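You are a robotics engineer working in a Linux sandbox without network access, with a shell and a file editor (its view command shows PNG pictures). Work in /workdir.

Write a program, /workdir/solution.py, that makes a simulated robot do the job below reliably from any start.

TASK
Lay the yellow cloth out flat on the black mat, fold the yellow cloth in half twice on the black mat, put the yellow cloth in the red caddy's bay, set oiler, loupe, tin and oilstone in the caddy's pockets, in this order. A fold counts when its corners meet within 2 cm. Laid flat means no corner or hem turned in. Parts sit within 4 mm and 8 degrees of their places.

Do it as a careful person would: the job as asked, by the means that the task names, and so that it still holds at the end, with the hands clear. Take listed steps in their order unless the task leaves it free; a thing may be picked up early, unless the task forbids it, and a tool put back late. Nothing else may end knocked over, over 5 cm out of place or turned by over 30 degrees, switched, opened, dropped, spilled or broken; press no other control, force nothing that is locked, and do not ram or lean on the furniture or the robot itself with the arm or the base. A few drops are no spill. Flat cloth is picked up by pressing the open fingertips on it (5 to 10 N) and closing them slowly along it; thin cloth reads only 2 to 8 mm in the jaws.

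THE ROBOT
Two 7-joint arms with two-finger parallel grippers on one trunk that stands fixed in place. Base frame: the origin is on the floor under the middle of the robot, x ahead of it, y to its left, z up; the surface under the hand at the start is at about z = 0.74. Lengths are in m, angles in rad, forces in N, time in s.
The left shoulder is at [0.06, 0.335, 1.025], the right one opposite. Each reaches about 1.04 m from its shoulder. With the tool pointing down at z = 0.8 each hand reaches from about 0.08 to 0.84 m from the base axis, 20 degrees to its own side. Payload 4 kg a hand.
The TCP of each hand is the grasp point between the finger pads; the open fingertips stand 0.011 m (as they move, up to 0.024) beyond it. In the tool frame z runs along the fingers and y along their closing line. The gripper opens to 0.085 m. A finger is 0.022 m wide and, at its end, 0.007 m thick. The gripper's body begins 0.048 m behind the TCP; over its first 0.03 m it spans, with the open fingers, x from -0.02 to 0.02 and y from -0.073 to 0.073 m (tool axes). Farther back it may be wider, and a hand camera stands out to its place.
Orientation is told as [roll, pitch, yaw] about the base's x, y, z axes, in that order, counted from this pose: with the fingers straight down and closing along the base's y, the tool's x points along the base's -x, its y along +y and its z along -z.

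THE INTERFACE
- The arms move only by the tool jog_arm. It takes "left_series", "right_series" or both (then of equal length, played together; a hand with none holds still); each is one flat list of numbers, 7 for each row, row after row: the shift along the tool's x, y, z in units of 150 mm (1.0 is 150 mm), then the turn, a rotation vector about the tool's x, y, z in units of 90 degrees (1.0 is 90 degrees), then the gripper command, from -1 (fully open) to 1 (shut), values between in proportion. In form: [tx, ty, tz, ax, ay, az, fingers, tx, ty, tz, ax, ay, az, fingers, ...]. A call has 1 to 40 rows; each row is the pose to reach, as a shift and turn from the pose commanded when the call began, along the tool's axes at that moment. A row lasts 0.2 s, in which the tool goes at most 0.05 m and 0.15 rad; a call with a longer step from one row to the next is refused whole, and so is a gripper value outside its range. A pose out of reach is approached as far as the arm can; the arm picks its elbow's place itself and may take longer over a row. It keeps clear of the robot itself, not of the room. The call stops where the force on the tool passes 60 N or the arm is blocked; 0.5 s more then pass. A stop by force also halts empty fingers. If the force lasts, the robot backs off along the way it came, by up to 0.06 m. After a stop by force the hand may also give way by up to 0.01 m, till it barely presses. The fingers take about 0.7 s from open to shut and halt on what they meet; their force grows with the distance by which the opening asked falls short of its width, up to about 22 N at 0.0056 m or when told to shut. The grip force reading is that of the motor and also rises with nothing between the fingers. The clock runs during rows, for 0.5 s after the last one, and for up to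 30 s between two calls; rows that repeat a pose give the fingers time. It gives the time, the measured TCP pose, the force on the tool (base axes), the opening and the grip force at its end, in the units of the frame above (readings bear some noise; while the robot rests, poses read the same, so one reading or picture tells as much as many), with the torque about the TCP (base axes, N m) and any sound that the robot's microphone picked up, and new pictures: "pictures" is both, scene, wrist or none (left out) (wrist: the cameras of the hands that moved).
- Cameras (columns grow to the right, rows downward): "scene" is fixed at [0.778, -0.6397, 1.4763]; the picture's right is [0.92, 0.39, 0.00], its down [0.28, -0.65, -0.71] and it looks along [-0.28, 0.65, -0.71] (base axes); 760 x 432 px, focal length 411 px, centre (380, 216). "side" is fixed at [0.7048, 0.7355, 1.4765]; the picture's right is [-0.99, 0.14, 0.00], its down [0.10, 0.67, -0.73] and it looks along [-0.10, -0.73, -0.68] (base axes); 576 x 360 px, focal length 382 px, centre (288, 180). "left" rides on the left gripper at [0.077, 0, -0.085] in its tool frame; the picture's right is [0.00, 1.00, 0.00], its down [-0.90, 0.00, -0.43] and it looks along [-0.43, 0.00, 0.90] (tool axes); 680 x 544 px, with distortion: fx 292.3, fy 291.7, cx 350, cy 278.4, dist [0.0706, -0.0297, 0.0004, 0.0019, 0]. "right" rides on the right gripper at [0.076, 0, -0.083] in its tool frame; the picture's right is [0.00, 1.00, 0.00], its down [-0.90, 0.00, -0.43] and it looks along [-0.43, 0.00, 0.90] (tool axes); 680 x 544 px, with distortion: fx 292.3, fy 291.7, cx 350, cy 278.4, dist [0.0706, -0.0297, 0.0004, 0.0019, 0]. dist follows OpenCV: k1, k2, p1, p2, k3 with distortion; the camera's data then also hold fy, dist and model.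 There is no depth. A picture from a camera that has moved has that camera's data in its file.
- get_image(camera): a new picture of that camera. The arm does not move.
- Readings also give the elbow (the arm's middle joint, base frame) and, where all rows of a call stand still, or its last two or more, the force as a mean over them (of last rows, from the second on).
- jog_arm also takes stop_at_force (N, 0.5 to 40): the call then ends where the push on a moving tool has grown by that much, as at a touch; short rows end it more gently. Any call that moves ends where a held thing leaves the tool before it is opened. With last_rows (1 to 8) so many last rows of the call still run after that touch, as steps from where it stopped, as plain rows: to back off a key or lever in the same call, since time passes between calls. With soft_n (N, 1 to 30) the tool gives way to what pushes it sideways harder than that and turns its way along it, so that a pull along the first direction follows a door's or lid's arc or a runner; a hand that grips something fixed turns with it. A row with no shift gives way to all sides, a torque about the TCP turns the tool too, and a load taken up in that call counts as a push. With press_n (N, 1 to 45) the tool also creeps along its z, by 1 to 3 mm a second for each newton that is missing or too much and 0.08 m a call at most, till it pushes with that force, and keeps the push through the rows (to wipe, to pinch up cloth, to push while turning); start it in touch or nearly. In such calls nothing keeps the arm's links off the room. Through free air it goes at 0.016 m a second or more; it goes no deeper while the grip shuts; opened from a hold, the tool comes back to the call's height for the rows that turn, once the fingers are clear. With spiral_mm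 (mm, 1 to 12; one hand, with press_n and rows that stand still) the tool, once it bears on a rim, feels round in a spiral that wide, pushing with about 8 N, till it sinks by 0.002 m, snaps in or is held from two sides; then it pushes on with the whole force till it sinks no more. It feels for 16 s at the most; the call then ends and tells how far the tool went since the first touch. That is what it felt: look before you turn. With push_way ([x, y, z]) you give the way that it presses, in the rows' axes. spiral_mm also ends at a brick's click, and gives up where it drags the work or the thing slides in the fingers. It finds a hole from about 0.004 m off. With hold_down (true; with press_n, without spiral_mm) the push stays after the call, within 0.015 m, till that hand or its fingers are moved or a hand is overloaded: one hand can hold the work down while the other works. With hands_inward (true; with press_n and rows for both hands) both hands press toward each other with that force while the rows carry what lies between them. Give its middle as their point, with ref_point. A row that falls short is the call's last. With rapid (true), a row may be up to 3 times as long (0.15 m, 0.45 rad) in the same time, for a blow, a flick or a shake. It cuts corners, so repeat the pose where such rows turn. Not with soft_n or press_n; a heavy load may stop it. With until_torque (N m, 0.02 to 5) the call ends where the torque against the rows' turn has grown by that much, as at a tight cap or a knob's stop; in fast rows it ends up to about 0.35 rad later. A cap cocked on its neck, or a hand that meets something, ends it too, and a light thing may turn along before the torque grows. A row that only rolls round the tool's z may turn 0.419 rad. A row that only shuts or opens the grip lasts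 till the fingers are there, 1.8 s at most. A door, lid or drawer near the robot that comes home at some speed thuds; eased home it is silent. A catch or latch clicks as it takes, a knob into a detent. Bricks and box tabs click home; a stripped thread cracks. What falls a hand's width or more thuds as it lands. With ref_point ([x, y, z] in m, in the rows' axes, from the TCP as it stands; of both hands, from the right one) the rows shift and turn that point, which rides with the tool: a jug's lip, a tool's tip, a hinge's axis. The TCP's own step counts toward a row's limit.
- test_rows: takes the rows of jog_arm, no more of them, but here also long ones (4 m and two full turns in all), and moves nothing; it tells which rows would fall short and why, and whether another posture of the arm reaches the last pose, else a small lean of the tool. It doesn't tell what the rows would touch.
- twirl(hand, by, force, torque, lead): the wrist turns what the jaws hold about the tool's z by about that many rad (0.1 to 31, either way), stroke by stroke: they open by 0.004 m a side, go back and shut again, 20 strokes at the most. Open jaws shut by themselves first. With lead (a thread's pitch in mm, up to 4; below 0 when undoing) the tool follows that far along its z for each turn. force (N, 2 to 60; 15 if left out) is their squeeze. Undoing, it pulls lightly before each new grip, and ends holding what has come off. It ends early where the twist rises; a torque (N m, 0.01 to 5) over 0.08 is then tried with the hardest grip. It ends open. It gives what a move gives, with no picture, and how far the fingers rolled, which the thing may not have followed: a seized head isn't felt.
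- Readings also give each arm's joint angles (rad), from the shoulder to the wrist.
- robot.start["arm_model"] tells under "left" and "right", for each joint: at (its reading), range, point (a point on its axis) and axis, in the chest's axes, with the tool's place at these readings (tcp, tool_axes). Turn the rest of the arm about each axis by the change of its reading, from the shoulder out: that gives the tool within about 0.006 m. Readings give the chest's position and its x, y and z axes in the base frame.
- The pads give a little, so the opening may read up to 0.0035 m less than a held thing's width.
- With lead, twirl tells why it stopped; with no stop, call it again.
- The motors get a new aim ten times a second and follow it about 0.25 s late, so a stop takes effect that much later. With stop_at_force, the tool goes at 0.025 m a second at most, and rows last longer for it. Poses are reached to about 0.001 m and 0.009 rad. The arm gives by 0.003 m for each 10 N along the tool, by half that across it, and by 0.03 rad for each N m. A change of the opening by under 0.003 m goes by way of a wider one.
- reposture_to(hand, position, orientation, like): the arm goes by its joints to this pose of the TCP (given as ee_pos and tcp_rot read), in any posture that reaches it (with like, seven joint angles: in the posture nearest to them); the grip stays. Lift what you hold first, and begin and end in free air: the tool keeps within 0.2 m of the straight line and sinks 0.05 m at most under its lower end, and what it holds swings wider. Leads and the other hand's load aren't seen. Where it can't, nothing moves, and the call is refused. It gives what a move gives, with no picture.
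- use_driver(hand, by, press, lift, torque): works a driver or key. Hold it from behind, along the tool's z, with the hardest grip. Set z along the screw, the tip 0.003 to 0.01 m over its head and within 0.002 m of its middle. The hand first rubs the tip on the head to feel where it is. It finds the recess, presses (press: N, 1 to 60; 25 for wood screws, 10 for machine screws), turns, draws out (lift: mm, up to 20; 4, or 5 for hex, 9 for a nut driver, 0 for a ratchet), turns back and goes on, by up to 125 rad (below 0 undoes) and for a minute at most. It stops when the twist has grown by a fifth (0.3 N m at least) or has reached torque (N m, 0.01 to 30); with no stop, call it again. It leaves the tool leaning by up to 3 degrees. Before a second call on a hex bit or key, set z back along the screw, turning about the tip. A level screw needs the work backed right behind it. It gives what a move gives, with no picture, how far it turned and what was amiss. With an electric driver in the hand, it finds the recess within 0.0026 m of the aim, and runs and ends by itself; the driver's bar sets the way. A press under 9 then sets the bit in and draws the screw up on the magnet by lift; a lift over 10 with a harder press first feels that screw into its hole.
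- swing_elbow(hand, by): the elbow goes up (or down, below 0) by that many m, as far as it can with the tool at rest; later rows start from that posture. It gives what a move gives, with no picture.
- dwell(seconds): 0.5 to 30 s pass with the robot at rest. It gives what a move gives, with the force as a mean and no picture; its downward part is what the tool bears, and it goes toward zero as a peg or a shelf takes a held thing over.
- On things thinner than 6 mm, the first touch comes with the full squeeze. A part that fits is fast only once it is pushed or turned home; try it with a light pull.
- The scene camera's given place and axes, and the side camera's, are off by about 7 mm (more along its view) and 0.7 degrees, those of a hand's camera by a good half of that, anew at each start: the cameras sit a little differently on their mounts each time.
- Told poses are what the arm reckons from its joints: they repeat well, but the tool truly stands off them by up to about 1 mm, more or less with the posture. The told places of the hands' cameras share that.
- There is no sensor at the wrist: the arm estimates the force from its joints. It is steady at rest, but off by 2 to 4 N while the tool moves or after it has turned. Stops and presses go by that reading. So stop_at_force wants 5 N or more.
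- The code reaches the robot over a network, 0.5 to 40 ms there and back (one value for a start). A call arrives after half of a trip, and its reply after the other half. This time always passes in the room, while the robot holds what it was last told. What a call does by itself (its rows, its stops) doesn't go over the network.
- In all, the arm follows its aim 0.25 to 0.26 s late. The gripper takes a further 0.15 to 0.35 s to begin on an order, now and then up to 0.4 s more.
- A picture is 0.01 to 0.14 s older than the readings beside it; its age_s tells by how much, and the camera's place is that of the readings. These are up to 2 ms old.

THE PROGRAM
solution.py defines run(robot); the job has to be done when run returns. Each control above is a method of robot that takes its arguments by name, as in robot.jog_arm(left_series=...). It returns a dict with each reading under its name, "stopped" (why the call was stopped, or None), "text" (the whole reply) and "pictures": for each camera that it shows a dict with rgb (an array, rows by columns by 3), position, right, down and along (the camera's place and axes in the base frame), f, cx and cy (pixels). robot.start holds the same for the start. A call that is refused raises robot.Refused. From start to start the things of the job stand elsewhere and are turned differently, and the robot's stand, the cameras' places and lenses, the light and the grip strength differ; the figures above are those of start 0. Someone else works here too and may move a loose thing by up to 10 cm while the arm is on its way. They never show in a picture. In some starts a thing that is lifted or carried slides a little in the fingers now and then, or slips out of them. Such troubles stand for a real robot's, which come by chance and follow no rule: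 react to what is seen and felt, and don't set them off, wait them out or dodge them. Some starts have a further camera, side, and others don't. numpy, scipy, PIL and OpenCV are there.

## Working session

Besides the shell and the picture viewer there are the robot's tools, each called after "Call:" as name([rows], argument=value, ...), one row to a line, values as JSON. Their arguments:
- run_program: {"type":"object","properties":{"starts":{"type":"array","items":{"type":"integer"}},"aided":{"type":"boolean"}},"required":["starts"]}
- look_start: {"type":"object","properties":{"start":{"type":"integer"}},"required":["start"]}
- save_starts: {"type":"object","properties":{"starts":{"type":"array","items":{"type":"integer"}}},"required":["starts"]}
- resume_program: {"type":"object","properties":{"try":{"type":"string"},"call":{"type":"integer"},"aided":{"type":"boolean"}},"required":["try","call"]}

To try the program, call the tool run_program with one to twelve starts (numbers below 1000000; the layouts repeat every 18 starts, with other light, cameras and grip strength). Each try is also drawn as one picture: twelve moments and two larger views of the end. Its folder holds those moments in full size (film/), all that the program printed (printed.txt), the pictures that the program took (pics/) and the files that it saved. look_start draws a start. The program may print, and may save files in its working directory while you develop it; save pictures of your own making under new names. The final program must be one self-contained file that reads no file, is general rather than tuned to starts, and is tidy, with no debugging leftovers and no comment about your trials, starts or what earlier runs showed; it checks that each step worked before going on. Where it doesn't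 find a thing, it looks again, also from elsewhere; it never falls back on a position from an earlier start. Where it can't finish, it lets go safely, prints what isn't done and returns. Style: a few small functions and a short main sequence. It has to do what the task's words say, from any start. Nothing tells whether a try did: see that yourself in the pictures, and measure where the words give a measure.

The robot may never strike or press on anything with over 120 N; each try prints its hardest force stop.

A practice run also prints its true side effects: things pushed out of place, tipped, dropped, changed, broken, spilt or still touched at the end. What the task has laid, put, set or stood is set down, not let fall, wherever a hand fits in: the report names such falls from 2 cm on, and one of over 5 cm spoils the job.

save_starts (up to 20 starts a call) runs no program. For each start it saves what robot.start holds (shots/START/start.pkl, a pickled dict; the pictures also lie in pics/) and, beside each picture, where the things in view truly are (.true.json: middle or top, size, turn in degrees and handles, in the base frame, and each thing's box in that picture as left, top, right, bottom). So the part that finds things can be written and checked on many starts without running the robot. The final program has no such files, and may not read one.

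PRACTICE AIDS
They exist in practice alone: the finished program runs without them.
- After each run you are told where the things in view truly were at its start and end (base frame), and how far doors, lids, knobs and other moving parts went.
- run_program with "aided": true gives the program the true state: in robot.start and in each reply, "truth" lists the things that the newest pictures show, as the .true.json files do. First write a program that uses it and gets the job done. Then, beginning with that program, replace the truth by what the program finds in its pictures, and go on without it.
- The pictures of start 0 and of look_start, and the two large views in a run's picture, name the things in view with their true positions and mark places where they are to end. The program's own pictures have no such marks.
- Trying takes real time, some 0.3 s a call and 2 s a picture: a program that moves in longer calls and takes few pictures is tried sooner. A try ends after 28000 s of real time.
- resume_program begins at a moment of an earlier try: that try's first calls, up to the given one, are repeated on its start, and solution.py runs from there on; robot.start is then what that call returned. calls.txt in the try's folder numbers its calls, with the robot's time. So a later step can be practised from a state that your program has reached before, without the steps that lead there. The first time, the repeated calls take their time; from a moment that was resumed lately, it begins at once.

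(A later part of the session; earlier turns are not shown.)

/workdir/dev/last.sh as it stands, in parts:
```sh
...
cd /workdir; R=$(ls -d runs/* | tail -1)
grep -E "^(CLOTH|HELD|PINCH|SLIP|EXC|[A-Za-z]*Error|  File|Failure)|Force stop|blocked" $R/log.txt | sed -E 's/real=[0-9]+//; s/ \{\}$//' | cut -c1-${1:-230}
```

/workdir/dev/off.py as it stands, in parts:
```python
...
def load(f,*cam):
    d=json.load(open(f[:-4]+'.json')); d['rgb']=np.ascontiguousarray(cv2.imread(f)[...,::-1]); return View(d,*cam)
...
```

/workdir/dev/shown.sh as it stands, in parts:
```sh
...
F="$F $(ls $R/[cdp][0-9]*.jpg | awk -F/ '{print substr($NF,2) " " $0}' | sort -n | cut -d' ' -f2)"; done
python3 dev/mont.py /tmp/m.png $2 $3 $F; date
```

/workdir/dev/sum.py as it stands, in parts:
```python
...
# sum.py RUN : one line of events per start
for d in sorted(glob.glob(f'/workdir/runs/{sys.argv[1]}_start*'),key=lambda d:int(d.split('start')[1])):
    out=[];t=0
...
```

Call:
run_program(starts=[0,1,2,3,5,6,8,9,10,12], aided=true)

```text
start 0: the program ran to its end; ended at 339 s after 163 calls; force stops 0; side effects: none; picture: runs/100_start0/film.png
truly, at the start (base frame, m): yellow cloth middle [0.372, -0.053, 0.759], its own corners [[0.306, -0.125, 0.741], [0.327, -0.022, 0.741], [0.391, 0.084, 0.741], [0.299, -0.117, 0.743]], 28% lying open; black mat top [0.72, 0.195, 0.743], turned -90.0 degrees; red caddy's bay top [0.782, -0.16, 0.744], turned -90.0 degrees; black loupe middle [0.501, -0.154, 0.76], turned -86.0 degrees; small oiler middle [0.541, -0.287, 0.799], turned -167.0 degrees; marking blue tin middle [0.41, -0.278, 0.756], turned -1.0 degrees; orange oilstone middle [0.432, -0.073, 0.752], turned -144.0 degrees; blue lead middle [0.612, -0.425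, 0.746]; blue plug middle [0.732, -0.383, 0.751], turned -90.0 degrees; red caddy middle [0.75, -0.16, 0.755], turned -90.0 degrees; blue plug middle [0.732, -0.467, 0.751], turned -90.0 degrees; yellow lead middle [0.612, -0.575, 0.746]; yellow plug middle [0.732, -0.533, 0.751], turned -90.0 degrees
truly, at the end (base frame, m): yellow cloth middle [0.784, -0.162, 0.748], its own corners [[0.717, -0.096, 0.759], [0.73, -0.109, 0.749], [0.714, -0.096, 0.754], [0.72, -0.092, 0.753]], 26% lying open; black mat top [0.72, 0.195, 0.743], turned -90.0 degrees; red caddy's bay top [0.782, -0.16, 0.744], turned -90.0 degrees; black loupe middle [0.649, -0.111, 0.764], turned -19.0 degrees; small oiler middle [0.651, -0.067, 0.803], turned -172.0 degrees; marking blue tin middle [0.651, -0.161, 0.76], turned 25.0 degrees; orange oilstone middle [0.649, -0.237, 0.756], turned -90.0 degrees; blue lead middle [0.612, -0.425, 0.746]; yellow lead middle [0.612, -0.575, 0.746]; blue plug middle [0.732, -0.383, 0.751], turned -90.0 degrees; blue plug middle [0.732, -0.467, 0.751], turned -90.0 degrees; yellow plug middle [0.732, -0.533, 0.751], turned -90.0 degrees
truly, parts that move: door lever turns from 0 (shut) to 40 (open) degrees: -0 at the start, -0 to -0 on the way, -0 at the end

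start 1: the program ran to its end; ended at 728 s after 322 calls; force stops 0; side effects: none; picture: runs/100_start1/film.png
truly, at the start (base frame, m): yellow cloth middle [0.387, -0.197, 0.756], its own corners [[0.313, -0.264, 0.741], [0.369, -0.156, 0.741], [0.421, -0.118, 0.762], [0.328, -0.276, 0.744]], 25% lying open; black mat top [0.67, 0.095, 0.743], turned -90.0 degrees; red caddy's bay top [0.732, -0.26, 0.744], turned -90.0 degrees; black loupe middle [0.413, -0.075, 0.76], turned -11.0 degrees; small oiler middle [0.525, -0.432, 0.799], turned 89.0 degrees; marking blue tin middle [0.468, -0.208, 0.756], turned -169.0 degrees; orange oilstone middle [0.483, -0.337, 0.752], turned 46.0 degrees; red caddy middle [0.7, -0.26, 0.755], turned -90.0 degrees; blue plug middle [0.682, -0.483, 0.751], turned -90.0 degrees; blue lead middle [0.562, -0.525, 0.746]; blue plug middle [0.682, -0.567, 0.751], turned -90.0 degrees; yellow plug middle [0.682, -0.633, 0.751], turned -90.0 degrees; yellow lead middle [0.562, -0.675, 0.746]
truly, at the end (base frame, m): yellow cloth middle [0.73, -0.261, 0.748], its own corners [[0.667, -0.198, 0.764], [0.663, -0.196, 0.745], [0.658, -0.196, 0.749], [0.666, -0.196, 0.758]], 26% lying open; black mat top [0.67, 0.095, 0.743], turned -90.0 degrees; red caddy's bay top [0.732, -0.26, 0.744], turned -90.0 degrees; black loupe middle [0.599, -0.211, 0.764], turned 37.0 degrees; small oiler middle [0.601, -0.166, 0.803], turned 101.0 degrees; marking blue tin middle [0.6, -0.261, 0.76], turned -151.0 degrees; orange oilstone middle [0.6, -0.339, 0.756], turned -90.0 degrees; blue lead middle [0.562, -0.525, 0.746]; blue plug middle [0.682, -0.483, 0.751], turned -90.0 degrees; red caddy middle [0.7, -0.26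, 0.755], turned -90.0 degrees; blue plug middle [0.682, -0.567, 0.751], turned -90.0 degrees; yellow lead middle [0.562, -0.675, 0.746]
truly, parts that move: door lever turns from 0 (shut) to 40 (open) degrees: -0 at the start, -0 to -0 on the way, -0 at the end

start 2: the program ran to its end; ended at 461 s after 212 calls; force stops 0; side effects: none; picture: runs/100_start2/film.png
truly, at the start (base frame, m): yellow cloth middle [0.334, -0.142, 0.759], its own corners [[0.244, -0.186, 0.741], [0.286, -0.104, 0.741], [0.374, -0.102, 0.798], [0.284, -0.217, 0.747]], 23% lying open; black mat top [0.67, 0.145, 0.743], turned -90.0 degrees; red caddy's bay top [0.732, -0.21, 0.744], turned -90.0 degrees; black loupe middle [0.393, -0.063, 0.76], turned 61.0 degrees; small oiler middle [0.48, -0.301, 0.799], turned 100.0 degrees; marking blue tin middle [0.507, -0.151, 0.756], turned 82.0 degrees; orange oilstone middle [0.417, -0.225, 0.752], turned -25.0 degrees; red caddy middle [0.7, -0.21, 0.755], turned -90.0 degrees; blue lead middle [0.562, -0.475, 0.746]; blue plug middle [0.682, -0.433, 0.751], turned -90.0 degrees; blue plug middle [0.682, -0.517, 0.751], turned -90.0 degrees
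truly, at the end (base frame, m): yellow cloth middle [0.732, -0.218, 0.748], its own corners [[0.666, -0.148, 0.748], [0.67, -0.146, 0.754], [0.666, -0.148, 0.754], [0.672, -0.149, 0.745]], 26% lying open; black mat top [0.67, 0.145, 0.743], turned -90.0 degrees; red caddy's bay top [0.732, -0.219, 0.744], turned -91.0 degrees; black loupe middle [0.6, -0.166, 0.764], turned 98.0 degrees; small oiler middle [0.602, -0.122, 0.803], turned 94.0 degrees; marking blue tin middle [0.599, -0.217, 0.76], turned 69.0 degrees; orange oilstone middle [0.598, -0.293, 0.756], turned 88.0 degrees; blue lead middle [0.562, -0.475, 0.746]; blue plug middle [0.682, -0.433, 0.751], turned -90.0 degrees; blue plug middle [0.682, -0.517, 0.751], turned -90.0 degrees; red caddy middle [0.7, -0.218, 0.755], turned -91.0 degrees; yellow lead middle [0.562, -0.625, 0.746]; yellow plug middle [0.682, -0.583, 0.751], turned -90.0 degrees
truly, parts that move: door lever turns from 0 (shut) to 40 (open) degrees: -0 at the start, -0 to -0 on the way, -0 at the end

start 3: the program ran to its end; ended at 406 s after 187 calls; force stops 0; side effects: none; picture: runs/100_start3/film.png
truly, at the start (base frame, m): yellow cloth middle [0.337, -0.179, 0.756], its own corners [[0.263, -0.23, 0.741], [0.301, -0.14, 0.741], [0.37, -0.068, 0.761], [0.303, -0.265, 0.741]], 25% lying open; black mat top [0.72, 0.095, 0.743], turned -90.0 degrees; red caddy's bay top [0.782, -0.26, 0.744], turned -90.0 degrees; black loupe middle [0.528, -0.195, 0.76], turned -29.0 degrees; small oiler middle [0.474, -0.399, 0.799], turned 82.0 degrees; marking blue tin middle [0.449, -0.262, 0.756], turned -29.0 degrees; orange oilstone middle [0.459, -0.115, 0.752], turned -27.0 degrees; red caddy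 middle [0.75, -0.26, 0.755], turned -90.0 degrees
truly, at the end (base frame, m): yellow cloth middle [0.786, -0.258, 0.748], its own corners [[0.727, -0.184, 0.754], [0.732, -0.181, 0.755], [0.727, -0.182, 0.747], [0.732, -0.186, 0.745]], 26% lying open; black mat top [0.72, 0.095, 0.743], turned -90.0 degrees; red caddy's bay top [0.779, -0.26, 0.744], turned -90.0 degrees; black loupe middle [0.647, -0.212, 0.764], turned 35.0 degrees; small oiler middle [0.647, -0.168, 0.803], turned 91.0 degrees; marking blue tin middle [0.646, -0.263, 0.76], turned -4.0 degrees; orange oilstone middle [0.647, -0.34, 0.756], turned -90.0 degrees; blue lead middle [0.612, -0.525, 0.746]; red caddy middle [0.747, -0.26, 0.755], turned -90.0 degrees; blue plug middle [0.732, -0.483, 0.751], turned -90.0 degrees; blue plug middle [0.732, -0.567, 0.751], turned -90.0 degrees
truly, parts that move: door lever turns from 0 (shut) to 40 (open) degrees: -0 at the start, -0 to -0 on the way, -0 at the end

start 5: the program ran to its end; ended at 424 s after 198 calls; force stops 0; side effects: none; picture: runs/100_start5/film.png
truly, at the start (base frame, m): yellow cloth middle [0.45, -0.132, 0.758], its own corners [[0.361, -0.167, 0.741], [0.409, -0.091, 0.741], [0.519, -0.039, 0.743], [0.396, -0.17, 0.742]], 24% lying open; black mat top [0.72, 0.195, 0.743], turned -90.0 degrees; red caddy's bay top [0.782, -0.16, 0.744], turned -90.0 degrees; black loupe middle [0.476, -0.024, 0.76], turned 109.0 degrees; small oiler middle [0.556, -0.087, 0.799], turned 7.0 degrees; marking blue tin middle [0.432, -0.285, 0.756], turned 38.0 degrees; orange oilstone middle [0.699, -0.329, 0.752], turned -23.0 degrees; red caddy middle [0.75, -0.16, 0.755], turned -90.0 degrees;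 blue lead middle [0.612, -0.425, 0.746]; blue plug middle [0.732, -0.383, 0.751], turned -90.0 degrees; blue plug middle [0.732, -0.467, 0.751], turned -90.0 degrees
truly, at the end (base frame, m): yellow cloth middle [0.779, -0.15, 0.748], its own corners [[0.723, -0.078, 0.757], [0.708, -0.092, 0.76], [0.713, -0.084, 0.745], [0.715, -0.09, 0.758]], 26% lying open; black mat top [0.72, 0.195, 0.743], turned -90.0 degrees; red caddy's bay top [0.782, -0.16, 0.744], turned -90.0 degrees; black loupe middle [0.649, -0.111, 0.764], turned 163.0 degrees; small oiler middle [0.65, -0.066, 0.803], turned -20.0 degrees; marking blue tin middle [0.649, -0.162, 0.76], turned 66.0 degrees; orange oilstone middle [0.649, -0.238, 0.756], turned 90.0 degrees; blue lead middle [0.612, -0.425, 0.746]; yellow lead middle [0.612, -0.575, 0.746]; blue plug middle [0.732, -0.383, 0.751], turned -90.0 degrees; blue plug middle [0.732, -0.467, 0.751], turned -90.0 degrees; yellow plug middle [0.732, -0.533, 0.751], turned -90.0 degrees
truly, parts that move: door lever turns from 0 (shut) to 40 (open) degrees: -0 at the start, -0 to -0 on the way, -0 at the end

start 6: the program ran to its end; ended at 781 s after 323 calls; force stops 0; side effects: none; picture: runs/100_start6/film.png
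truly, at the start (base frame, m): yellow cloth middle [0.417, -0.085, 0.758], its own corners [[0.355, -0.151, 0.741], [0.395, -0.045, 0.741], [0.444, -0.044, 0.78], [0.365, -0.158, 0.743]], 23% lying open; black mat top [0.72, 0.245, 0.743], turned -90.0 degrees; red caddy's bay top [0.782, -0.11, 0.744], turned -90.0 degrees; black loupe middle [0.451, 0.103, 0.76], turned -88.0 degrees; small oiler middle [0.48, -0.075, 0.799], turned 11.0 degrees; marking blue tin middle [0.571, -0.212, 0.756], turned -98.0 degrees; orange oilstone middle [0.567, -0.019, 0.752], turned -36.0 degrees; blue lead middle [0.612, -0.375, 0.746]; red caddy middle [0.75, -0.11, 0.755], turned -90.0 degrees; blue plug middle [0.732, -0.333, 0.751], turned -90.0 degrees; yellow lead middle [0.612, -0.525, 0.746]; yellow plug middle [0.732, -0.483, 0.751], turned -90.0 degrees
truly, at the end (base frame, m): yellow cloth middle [0.781, -0.112, 0.748], its own corners [[0.71, -0.047, 0.745], [0.715, -0.047, 0.757], [0.713, -0.049, 0.758], [0.715, -0.045, 0.745]], 26% lying open; black mat top [0.72, 0.245, 0.743], turned -90.0 degrees; red caddy's bay top [0.782, -0.11, 0.744], turned -90.0 degrees; black loupe middle [0.65, -0.062, 0.764], turned -56.0 degrees; small oiler middle [0.65, -0.018, 0.803], turned -20.0 degrees; marking blue tin middle [0.65, -0.112, 0.76], turned -74.0 degrees; orange oilstone middle [0.649, -0.188, 0.756], turned 90.0 degrees; blue lead middle [0.612, -0.375, 0.746]; yellow lead middle [0.612, -0.525, 0.746]; blue plug middle [0.732, -0.333, 0.751], turned -90.0 degrees
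truly, parts that move: door lever turns from 0 (shut) to 40 (open) degrees: -0 at the start, -0 to -0 on the way, -0 at the end

start 8: the program ran to its end; ended at 420 s after 202 calls; force stops 0; side effects: none; picture: runs/100_start8/film.png
truly, at the start (base frame, m): yellow cloth middle [0.43, -0.202, 0.757], its own corners [[0.357, -0.255, 0.74], [0.36, -0.185, 0.741], [0.487, -0.177, 0.741], [0.448, -0.279, 0.756]], 28% lying open; black mat top [0.67, 0.045, 0.743], turned -90.0 degrees; red caddy's bay top [0.732, -0.31, 0.744], turned -90.0 degrees; black loupe middle [0.504, -0.301, 0.76], turned -127.0 degrees; small oiler middle [0.506, -0.379, 0.799], turned 106.0 degrees; marking blue tin middle [0.339, -0.17, 0.757], turned -19.0 degrees; orange oilstone middle [0.347, -0.284, 0.753], turned 60.0 degrees; red caddy middle [0.7, -0.31, 0.755], turned -90.0 degrees; blue lead middle [0.562, -0.575, 0.746]
truly, at the end (base frame, m): yellow cloth middle [0.731, -0.31, 0.748], its own corners [[0.66, -0.25, 0.758], [0.67, -0.243, 0.747], [0.662, -0.245, 0.747], [0.667, -0.239, 0.751]], 26% lying open; black mat top [0.67, 0.045, 0.743], turned -90.0 degrees; red caddy's bay top [0.732, -0.31, 0.744], turned -90.0 degrees; black loupe middle [0.599, -0.261, 0.764], turned -37.0 degrees; small oiler middle [0.601, -0.217, 0.803], turned 112.0 degrees; marking blue tin middle [0.599, -0.312, 0.76], turned -33.0 degrees; orange oilstone middle [0.601, -0.387, 0.756], turned 90.0 degrees; red caddy middle [0.7, -0.31, 0.755], turned -90.0 degrees; blue lead middle [0.562, -0.575, 0.746]; blue plug middle [0.682, -0.533, 0.751], turned -90.0 degrees; blue plug middle [0.682, -0.617, 0.751], turned -90.0 degrees
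truly, parts that move: door lever turns from 0 (shut) to 40 (open) degrees: -0 at the start, -0 to -0 on the way, -0 at the end

start 9: the program ran to its end; ended at 369 s after 181 calls; force stops 0; side effects: none; picture: runs/100_start9/film.png
truly, at the start (base frame, m): yellow cloth middle [0.379, -0.13, 0.755], its own corners [[0.304, -0.185, 0.741], [0.339, -0.092, 0.741], [0.421, -0.088, 0.771], [0.358, -0.227, 0.743]], 24% lying open; black mat top [0.72, 0.095, 0.743], turned -90.0 degrees; red caddy's bay top [0.782, -0.26, 0.744], turned -90.0 degrees; black loupe middle [0.479, 0.055, 0.76], turned -4.0 degrees; small oiler middle [0.398, -0.283, 0.799], turned 116.0 degrees; marking blue tin middle [0.54, -0.157, 0.756], turned 31.0 degrees; orange oilstone middle [0.525, -0.259, 0.752], turned 44.0 degrees; blue lead middle [0.612, -0.525, 0.746]; blue plug middle [0.732, -0.483, 0.751], turned -90.0 degrees; red caddy middle [0.75, -0.26, 0.755], turned -90.0 degrees; blue plug middle [0.732, -0.567, 0.751], turned -90.0 degrees; yellow plug middle [0.732, -0.633, 0.751], turned -90.0 degrees; yellow lead middle [0.612, -0.675, 0.746]; yellow plug middle [0.732, -0.717, 0.751], turned -90.0 degrees
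truly, at the end (base frame, m): yellow cloth middle [0.79, -0.256, 0.748], its own corners [[0.736, -0.184, 0.75], [0.739, -0.175, 0.749], [0.732, -0.182, 0.747], [0.736, -0.181, 0.745]], 26% lying open; black mat top [0.72, 0.095, 0.743], turned -90.0 degrees; red caddy's bay top [0.782, -0.26, 0.744], turned -90.0 degrees; black loupe middle [0.649, -0.21, 0.764], turned 43.0 degrees; small oiler middle [0.651, -0.166, 0.803], turned 107.0 degrees; marking blue tin middle [0.65, -0.261, 0.76], turned 47.0 degrees; orange oilstone middle [0.65, -0.338, 0.756], turned -90.0 degrees; blue lead middle [0.612, -0.525, 0.746]; red caddy middle [0.75, -0.26, 0.755], turned -90.0 degrees; blue plug middle [0.732, -0.483, 0.751], turned -90.0 degrees; blue plug middle [0.732, -0.567, 0.751], turned -90.0 degrees
truly, parts that move: door lever turns from 0 (shut) to 40 (open) degrees: -0 at the start, -0 to -0 on the way, -0 at the end

start 10: the program ran to its end; ended at 696 s after 296 calls; force stops 0; side effects: none; picture: runs/100_start10/film.png
truly, at the start (base frame, m): yellow cloth middle [0.409, -0.223, 0.755], its own corners [[0.346, -0.279, 0.741], [0.377, -0.17, 0.741], [0.416, -0.092, 0.757], [0.388, -0.239, 0.763]], 25% lying open; black mat top [0.72, 0.045, 0.743], turned -90.0 degrees; red caddy's bay top [0.782, -0.31, 0.744], turned -90.0 degrees; black loupe middle [0.56, -0.207, 0.76], turned -164.0 degrees; small oiler middle [0.518, -0.422, 0.799], turned -11.0 degrees; marking blue tin middle [0.447, -0.137, 0.756], turned 132.0 degrees; orange oilstone middle [0.529, -0.295, 0.752], turned 117.0 degrees; blue lead middle [0.612, -0.575, 0.746]; red caddy middle [0.75, -0.31, 0.755], turned -90.0 degrees; blue plug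 middle [0.732, -0.533, 0.751], turned -90.0 degrees; blue plug middle [0.732, -0.617, 0.751], turned -90.0 degrees; yellow plug middle [0.732, -0.683, 0.751], turned -90.0 degrees; yellow lead middle [0.612, -0.725, 0.746]
truly, at the end (base frame, m): yellow cloth middle [0.779, -0.307, 0.749], its own corners [[0.717, -0.238, 0.76], [0.717, -0.236, 0.754], [0.713, -0.237, 0.749], [0.731, -0.251, 0.747]], 26% lying open; black mat top [0.72, 0.045, 0.743], turned -90.0 degrees; red caddy's bay top [0.778, -0.311, 0.744], turned -89.0 degrees; black loupe middle [0.646, -0.263, 0.764], turned -35.0 degrees; small oiler middle [0.646, -0.219, 0.803], turned -2.0 degrees; marking blue tin middle [0.645, -0.314, 0.76], turned 140.0 degrees; orange oilstone middle [0.647, -0.391, 0.756], turned 91.0 degrees; blue lead middle [0.612, -0.575, 0.746]; red caddy middle [0.746, -0.311, 0.755], turned -89.0 degrees; blue plug middle [0.732, -0.533, 0.751], turned -90.0 degrees
truly, parts that move: door lever turns from 0 (shut) to 40 (open) degrees: -0 at the start, -0 to -0 on the way, -0 at the end

start 12: the program ran to its end; ended at 323 s after 134 calls; force stops 0; side effects: none; picture: runs/100_start12/film.png
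truly, at the start (base frame, m): yellow cloth middle [0.379, -0.676, 0.765], its own corners [[0.319, -0.703, 0.741], [0.355, -0.625, 0.741], [0.404, -0.618, 0.784], [0.318, -0.728, 0.743]], 22% lying open; black mat top [0.67, -0.355, 0.743], turned -90.0 degrees; red caddy's bay top [0.732, -0.71, 0.744], turned -90.0 degrees; black loupe middle [0.391, -0.594, 0.76], turned -40.0 degrees; small oiler middle [0.386, -0.829, 0.799], turned 84.0 degrees; marking blue tin middle [0.505, -0.611, 0.756], turned 117.0 degrees; orange oilstone middle [0.421, -0.702, 0.752], turned -179.0 degrees; red caddy middle [0.7, -0.71, 0.755], turned -90.0 degrees
truly, at the end (base frame, m): yellow cloth middle [0.636, -0.326, 0.744], its own corners [[0.781, -0.186, 0.745], [0.783, -0.462, 0.744], [0.489, -0.466, 0.746], [0.486, -0.191, 0.744]], 98% lying open; black mat top [0.67, -0.355, 0.743], turned -90.0 degrees; red caddy's bay top [0.732, -0.71, 0.744], turned -90.0 degrees; black loupe middle [0.39, -0.594, 0.76], turned -40.0 degrees; small oiler middle [0.386, -0.829, 0.799], turned 84.0 degrees; marking blue tin middle [0.505, -0.611, 0.756], turned 117.0 degrees; orange oilstone middle [0.421, -0.702, 0.752], turned -179.0 degrees
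truly, parts that move: door lever turns from 0 (shut) to 40 (open) degrees: -0 at the start, -0 to -0 on the way, -0 at the end
Stopped: row 1 steps farther than a row can; nothing moved. Not put away: cloth, oiler, loupe, tin, oilstone.
```

```bash
cd /workdir; python3 dev/sum.py 100
```

```text
start0 o28 h37 d88 fold199@130 strip<23> stow<27/27> end<21/21>@230 p oile p loup p tin p oils @339
start1 o25 f43 X f43 h33 X o34 f32 f35 h31 ~ SLIP o26 f36 h45 d72 d73 h87 d90 d97 d96 i99 fold199@523 strip<8> stow<11/22> end<9/20>@627 p oile p loup p tin p oils @728
start2 o23 f39 h44 h66 d92 fold198@192 strip<11> stow<14/18> end<7/11>@290 p oile p loup p tin p p oils @461
start3 o25 f47 h52 d77 d87 fold197@180 strip<14> stow<11/15> end<5/11>@287 p oile p loup p tin p oils @405
start5 o24 f32 X f32 h32 d88 d99 i100 fold1100@212 miss#100 strip<13> stow<30/30> end<22/22>@321 p oile p loup p tin p oils @424
start6 o23 f41 h36 d82 d82 i98 i99 h99 d97 d97 fold198@323 strip<32> end<35/35>@398 f28 miss#155 UNWIND UNWIND miss#163 h35 h53 d91 d99 d100 fold199@571 strip<11> stow<14/16> end<5/14>@673 p oile p loup p tin p oils @781
start8 o28 h36 h44 d85 d96 fold1100@188 strip<10> stow<19/22> end<13/16>@295 p oile p loup ~ p tin p oils @419
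start9 o24 h42 d78 d95 d93 fold1100@164 strip<7> stow<25/25> end<10/10>@262 p oile p loup p tin p oils @369
start10 o25 o27 f30 miss#58 f22 f22 o21 h47 ~ SLIP f34 h40 h71 d89 d99 fold198@438 miss#169 strip<19> stow<21/23> end<23/23>@537 p oile p p loup p tin p oils @696
start12 o22 X o22 o21 h33 d82 d84 h85 X h82 d90 fold198@289 miss#124 UNWIND miss#126 miss#127 Failure row 1 steps farther than a row can; nothing moved Traceback (m @322
```

```bash
cd /workdir; cp -r dev dev_bak6; cat > dev/folds.py <<'E'
import sys,glob,pickle,cv2,numpy as np
# folds.py RUN W COLS [starts] : fold pictures
w,cols=int(sys.argv[2]),int(sys.argv[3]); ims=[]
for d in sorted(glob.glob(f'/workdir/runs/{sys.argv[1]}_start*'),key=lambda d:int(d.split('start')[1])):
    s=d.split('start')[1]
    if sys.argv[4:] and s not in sys.argv[4:]: continue
    for f in sorted(glob.glob(d+'/d*.pkl')):
        if pickle.load(open(f,'rb'))['tag'] in('fold1','strip','stow','end'):
            i=cv2.resize(cv2.imread(f[:-3]+'jpg'),(w,w),interpolation=cv2.INTER_AREA); cv2.putText(i,s,(2,14),0,0.5,(0,255,0),1); ims.append(i)
    while len(ims)%4: ims.append(ims[0]*0)
while len(ims)%cols: ims.append(ims[0]*0)
cv2.imwrite('/tmp/m.png',np.vstack([np.hstack(ims[i:i+cols]) for i in range(0,len(ims),cols)]))
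E
python3 dev/folds.py 100 300 4 0 5 9 10 6; for s in 0 5 9 10 6; do echo == $s; grep -E "^(CLOTH (fold1|strip|stow|end)|STRIP|PACKET|HELD over)" runs/100_start$s/log.txt | uniq | sed -E 's/hems.*//; s/, /,/g; s/0\././g' | head -7; done
```

```text
== 0
CLOTH fold1 [[.535,.022,.744],[.804,.027,.744],[.806,.315,.752],[.539,.314,.746]] .99 .76 
CLOTH strip [[.539,.228,.745],[.799,.198,.751],[.814,.215,.753],[.542,.232,.748]] .49 .772 
STRIP? .5 [.28  .148 .274 .13 ] [.152 .287] .1
HELD over [.0029,.0024] [[799,190,15],[795,81,18]] [[799,205,23],[799,197,1],[814,212,8],[799,201,24]]
PACKET? .272 [.139 .148 .137 .151] [.147 .156] [.005 .004 .008 .006]
CLOTH stow [[.821,.208,.756],[.799,.197,.747],[.814,.214,.75],[.825,.204,.747]] .27 .765 
PACKET? .253 [.148 .132 .148 .132] [.142 .152] [.006 .008 .003 .005]
== 5
CLOTH fold1 [[.539,.304,.747],[.541,.03,.746],[.834,.032,.75],[.825,.299,.758]] 1.0 .758 
CLOTH strip [[.532,.22,.747],[.534,.221,.746],[.831,.217,.744],[.819,.211,.761]] .51 .769 
STRIP? .511 [.302 .136 .3   .123] [.144 .308] .24
HELD over [.0028,.0021] [[812,197,13],[818,98,20]] [[811,206,27],[811,211,17],[828,216,1],[821,211,13]]
PACKET? .271 [.155 .116 .157 .143] [.147 .162] [.006 .007 .023 .004]
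CLOTH stow [[.848,.199,.752],[.825,.216,.761],[.828,.216,.744],[.822,.213,.756]] .27 .768 
PACKET? .255 [.134 .145 .137 .138] [.141 .156] [.007 .005 .006 .013]
== 9
CLOTH fold1 [[.538,-.068,.744],[.536,.207,.745],[.828,.211,.744],[.833,-.056,.744]] 1.0 .752 
CLOTH strip [[.535,.199,.744],[.539,.205,.747],[.83,.194,.756],[.83,.188,.754]] .5 .769 
STRIP? .522 [.305 .139 .297 .127] [.146 .308] .09
HELD over [.0027,.002] [[816,171,15],[818,74,19]] [[815,188,21],[816,186,21],[827,197,2],[829,192,1]]
PACKET? .273 [.151 .13  .152 .141] [.148 .158] [.006 .003 .015 .005]
CLOTH stow [[.824,.19,.748],[.848,.185,.751],[.827,.197,.745],[.828,.192,.744]] .28 .763 
PACKET? .257 [.137 .144 .134 .148] [.144 .153] [.006 .008 .003 .008]
== 10
CLOTH fold1 [[.536,-.119,.748],[.537,.155,.748],[.832,.154,.744],[.831,-.118,.744]] .98 .752 
CLOTH strip [[.529,.151,.744],[.532,.16,.748],[.823,.151,.767],[.818,.133,.761]] .49 .769 
STRIP? .513 [.304 .138 .3   .131] [.144 .307] .23
HELD over [.0028,.0024] [[812,131,14],[817,32,19]] [[810,145,22],[812,146,20],[824,156,6],[814,135,6]]
PACKET? .271 [.151 .146 .133 .142] [.148 .158] [.005 .002 .014 .007]
CLOTH stow [[.83,.143,.763],[.828,.146,.759],[.824,.154,.751],[.814,.135,.749]] .26 .765 
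PACKET? .255 [.13  .147 .138 .143] [.143 .152] [.01  .006 .003 .006]
== 6
CLOTH fold1 [[.823,.363,.748],[.819,.097,.756],[.532,.084,.744],[.539,.354,.759]] .98 .759 
CLOTH strip [[.816,.27,.747],[.822,.239,.744],[.527,.225,.752],[.533,.242,.765]] .53 .77 
STRIP? .539 [.302 .153 .292 .126] [.306 .157] .91
HELD over [.0024,.0021] [[802,242,14],[816,138,20]] [[815,270,2],[821,239,1],[801,242,19],[801,248,20]]
PACKET? .294 [.154 .131 .156 .149] [.158 .163] [.008 .005 .022 .006]
CLOTH end [[.814,.27,.746],[.821,.239,.744],[.824,.252,.751],[.843,.251,.746]] .29 .762 
PACKET? .294 [.154 .131 .156 .149] [.158 .163] [.008 .005 .022 .006]
```

View /tmp/m.png

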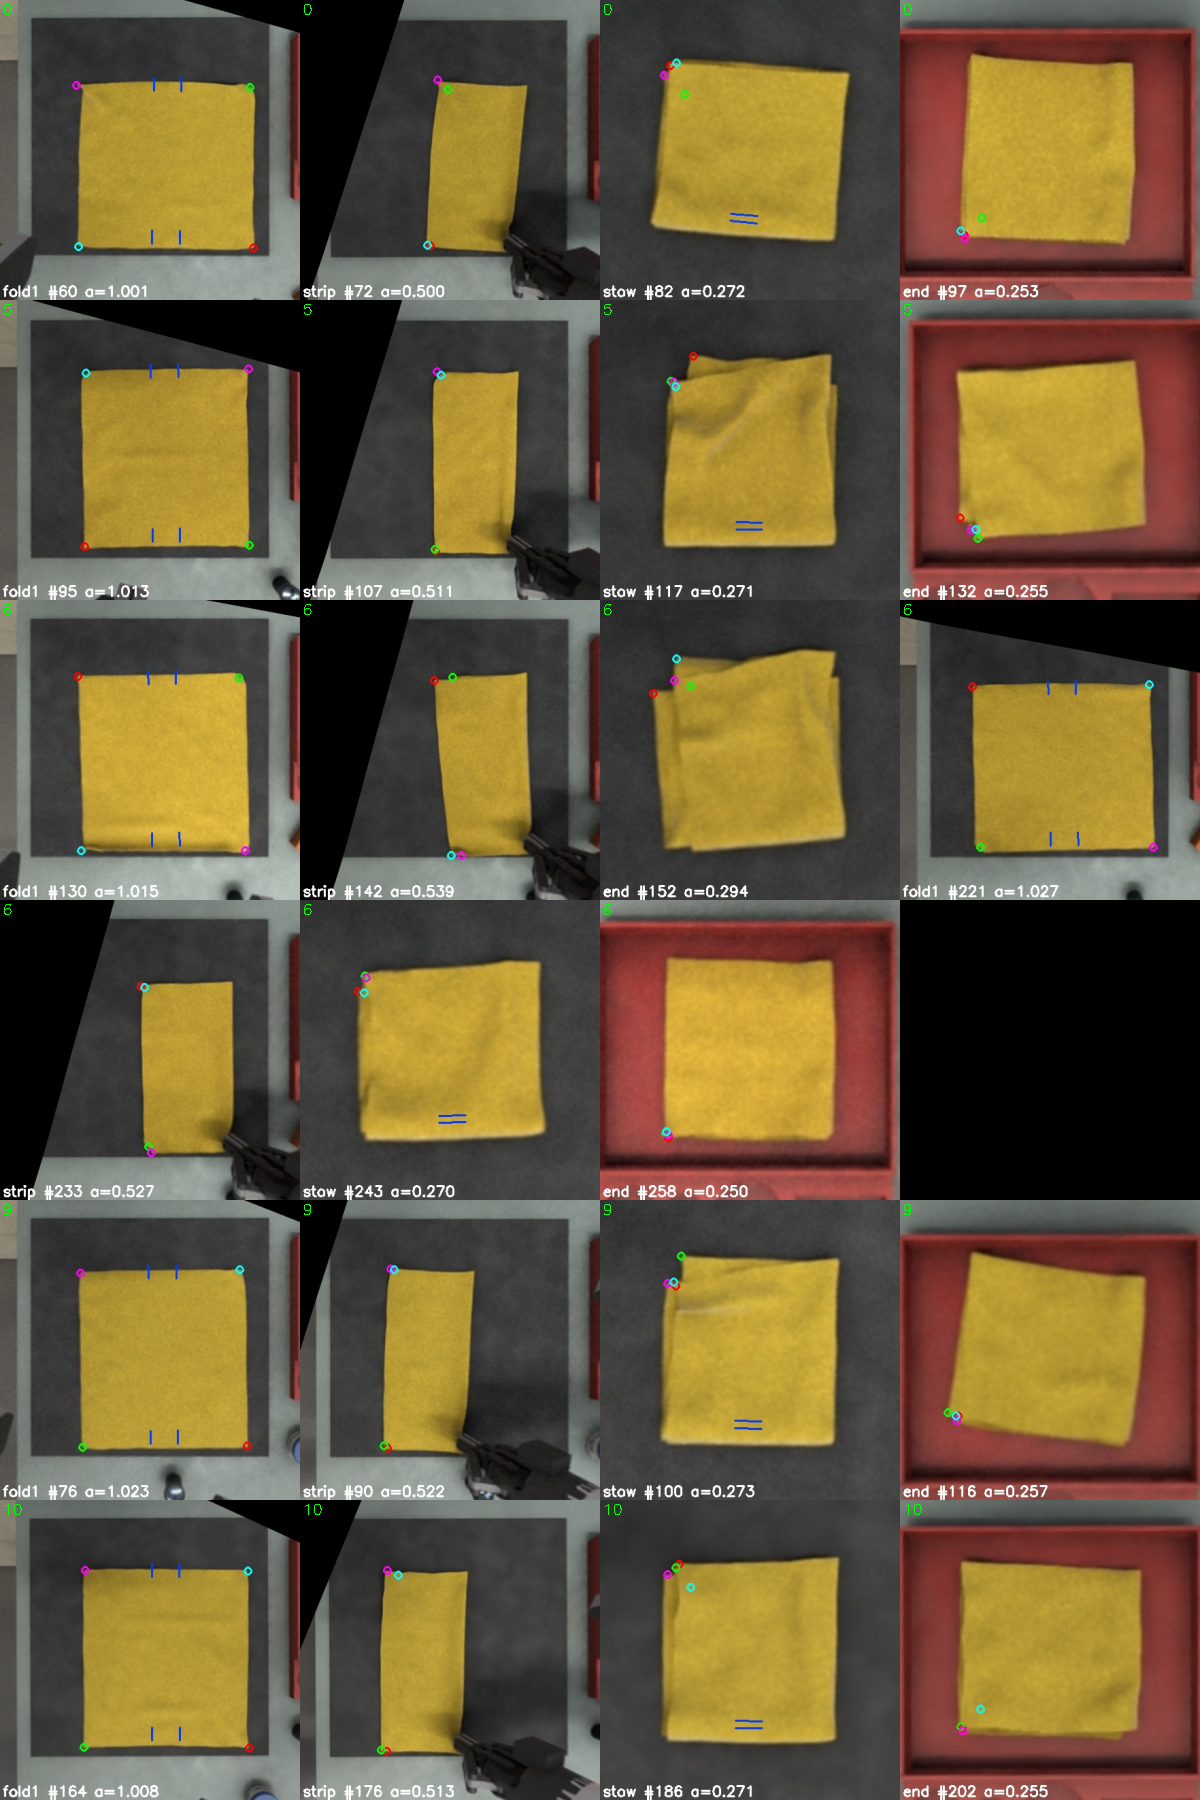

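```bash
cd /workdir; f(){ grep -E "^  #($2) |^UNW" runs/100_start$1/log.txt | sed -E 's/real=[0-9]+ //; s/, /,/g; s/gap=//g' | cut -c1-${3:-420}; }; f 12 '12[2-8]'; grep -A22 "^Failure" runs/100_start12/log.txt | grep File | sed 's/.*line//' | tr '\n' ' '; echo; f 6 '15[4-9]|16[0-4]'; f 5 '100'; f 10 '58|169'
```

```text
  #122 t=289.7  | r [0.641,-0.333,1.114,0.001,0.061,-0.007] 0.0852 F=[-2.7,0.3,1.7] | l [0.449,0.049,0.999,-0.631,0.003,-0.002] 0.0847 F=[-1.2,-0.2,0.4]
  #124 t=295.8  | r [0.768,-0.324,0.898,0.011,0.08,-0.001] 0.042 F=[-1.7,0.7,1.4] MISS 0.013 q=[-0.096,1.108,-0.452,0.545,0.414,1.456,-0.122] | l [0.491,-0.292,0.898,-2.898,0.541,-0.021] 0.042 F=[0.5,2.0,0.3] MISS 0.037 q=[1.279,1.066,0.4,0.747,0.141,1.101,1.726]
UNWIND left [1.279,1.066,0.4,0.747,0.141,1.101,1.726]
  #126 t=306.7  | l [0.493,-0.295,0.895,-2.988,0.57,-0.02] 0.0403 F=[-0.4,2.5,0.0] MISS 0.033 q=[1.045,1.098,-0.389,0.728,0.929,1.234,1.522]
  #127 t=308.0  | l [0.493,-0.295,0.896,-2.986,0.57,-0.024] 0.0403 F=[-1.3,2.9,1.3] MISS 0.079 q=[1.045,1.093,-0.387,0.735,0.93,1.229,1.515] | r [0.77,-0.323,0.878,0.011,0.066,0.005] 0.0401 F=[-1.7,1.9,0.6] MISS 0.057 q=[-0.094,1.138,-0.447,0.541,0.408,1.443,-0.12]
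  #128 t=309.6 {'stop_at_force': 10} | l [0.493,-0.295,0.896,-2.986,0.57,-0.024] 0.0403 F=[0.6,-0.6,1.1] | r [0.772,-0.324,0.851,0.013,0.052,-0.001] 0.0401 F=[0.2,-0.1,1.2]
 1474, in run  1099, in put_cloth_away  1099, in <genexpr>  968, in halve  742, in pinch  742, in <genexpr>  733, in shut_along  223, in play 
  #155 t=403.1  | r [0.732,0.042,0.92,0.486,0.429,0.252] 0.0511 F=[-5.2,0.7,1.7] MISS 0.137 q=[0.368,0.899,-0.305,1.018,0.326,0.763,-0.197] | l [0.692,0.241,0.955,-0.588,0.047,-0.014] 0.0511 F=[1.0,0.2,-1.3] MISS 0.070 q=[-0.209,1.306,-1.85,0.848,-1.574,-1.906,3.056]
UNWIND right [0.368,0.899,-0.305,1.018,0.326,0.763,-0.197]
  #157 t=410.4  | r [0.839,0.122,0.889,0.525,0.588,0.34] 0.0381 F=[-4.7,-0.4,2.9]
UNWIND left [-0.209,1.306,-1.848,0.848,-1.574,-1.906,3.056]
  #159 t=427.3  | l [0.691,0.254,0.886,-0.775,0.001,0.001] 0.0385 F=[1.2,0.2,-0.2]
  #160 t=429.4  | l [0.692,0.253,0.821,-0.775,0.001,0.001] 0.0385 F=[1.4,1.5,0.2] | r [0.839,0.124,0.824,0.523,0.574,0.329] 0.0381 F=[-5.1,0.4,2.8]
  #161 t=432.1 {'stop_at_force': 10} | l [0.692,0.255,0.772,-0.775,0.001,0.001] 0.0385 F=[0.2,-1.2,0.0] | r [0.838,0.122,0.774,0.523,0.574,0.329] 0.0381 F=[1.3,-1.5,0.8]
  #162 t=439.0 {'press_n': 9,'push_way': [-0.3249894817817693,0.00022336029514783995,0.9457176041723002]} | l [0.692,0.259,0.768,-0.767,0.01,0.0] 0.0018 F=[0.8,0.6,8.7] | r [0.844,0.128,0.771,0.523,0.573,0.344] 0.0021 F=[-1.7,0.6,9.6]
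  #163 t=440.1  | l [0.689,0.258,0.782,-0.77,-0.006,-0.001] 0.0018 F=[-1.4,-1.9,-0.4] | r [0.843,0.125,0.78,0.523,0.562,0.333] 0.0021 F=[0.5,0.1,-0.8] MISS 0.013 q=[0.508,1.381,-0.072,0.445,0.079,0.663,-0.019]
  #164 t=446.3  | l [0.608,0.502,1.082,-2.46,0.002,-0.002] 0.0018 F=[-0.5,0.6,-0.4] | r [0.457,0.342,1.084,-1.167,0.268,0.443] 0.0018 F=[3.1,0.6,-1.4]
  #100 t=236.2  | r [0.548,0.168,0.786,3.149,0.618,0.005] 0.0021 F=[-1.4,-0.9,-1.0] | l [0.834,0.172,0.78,0.018,0.243,0.006] 0.0028 F=[-1.2,1.2,-0.5] MISS 0.012 q=[0.216,1.319,-0.044,0.41,0.11,1.178,-0.269]
  #58 t=137.6  | l [0.856,0.175,0.782,-0.927,0.276,-0.372] 0.0024 F=[-0.4,0.1,-0.1] | r [0.68,0.019,0.778,0.727,0.013,0.012] 0.0028 F=[-0.1,-1.2,-3.0] MISS 0.012 q=[0.559,1.251,0.215,0.545,-0.213,1.34,0.281]
  #169 t=463.1  | r [0.555,0.02,0.785,3.15,0.358,0.0] 0.0024 F=[-0.4,0.8,0.1] | l [0.827,0.019,0.782,0.001,0.398,-0.003] 0.0024 F=[0.9,0.2,-0.1] MISS 0.012 q=[0.468,1.326,0.124,0.431,0.058,1.025,-0.48]
```

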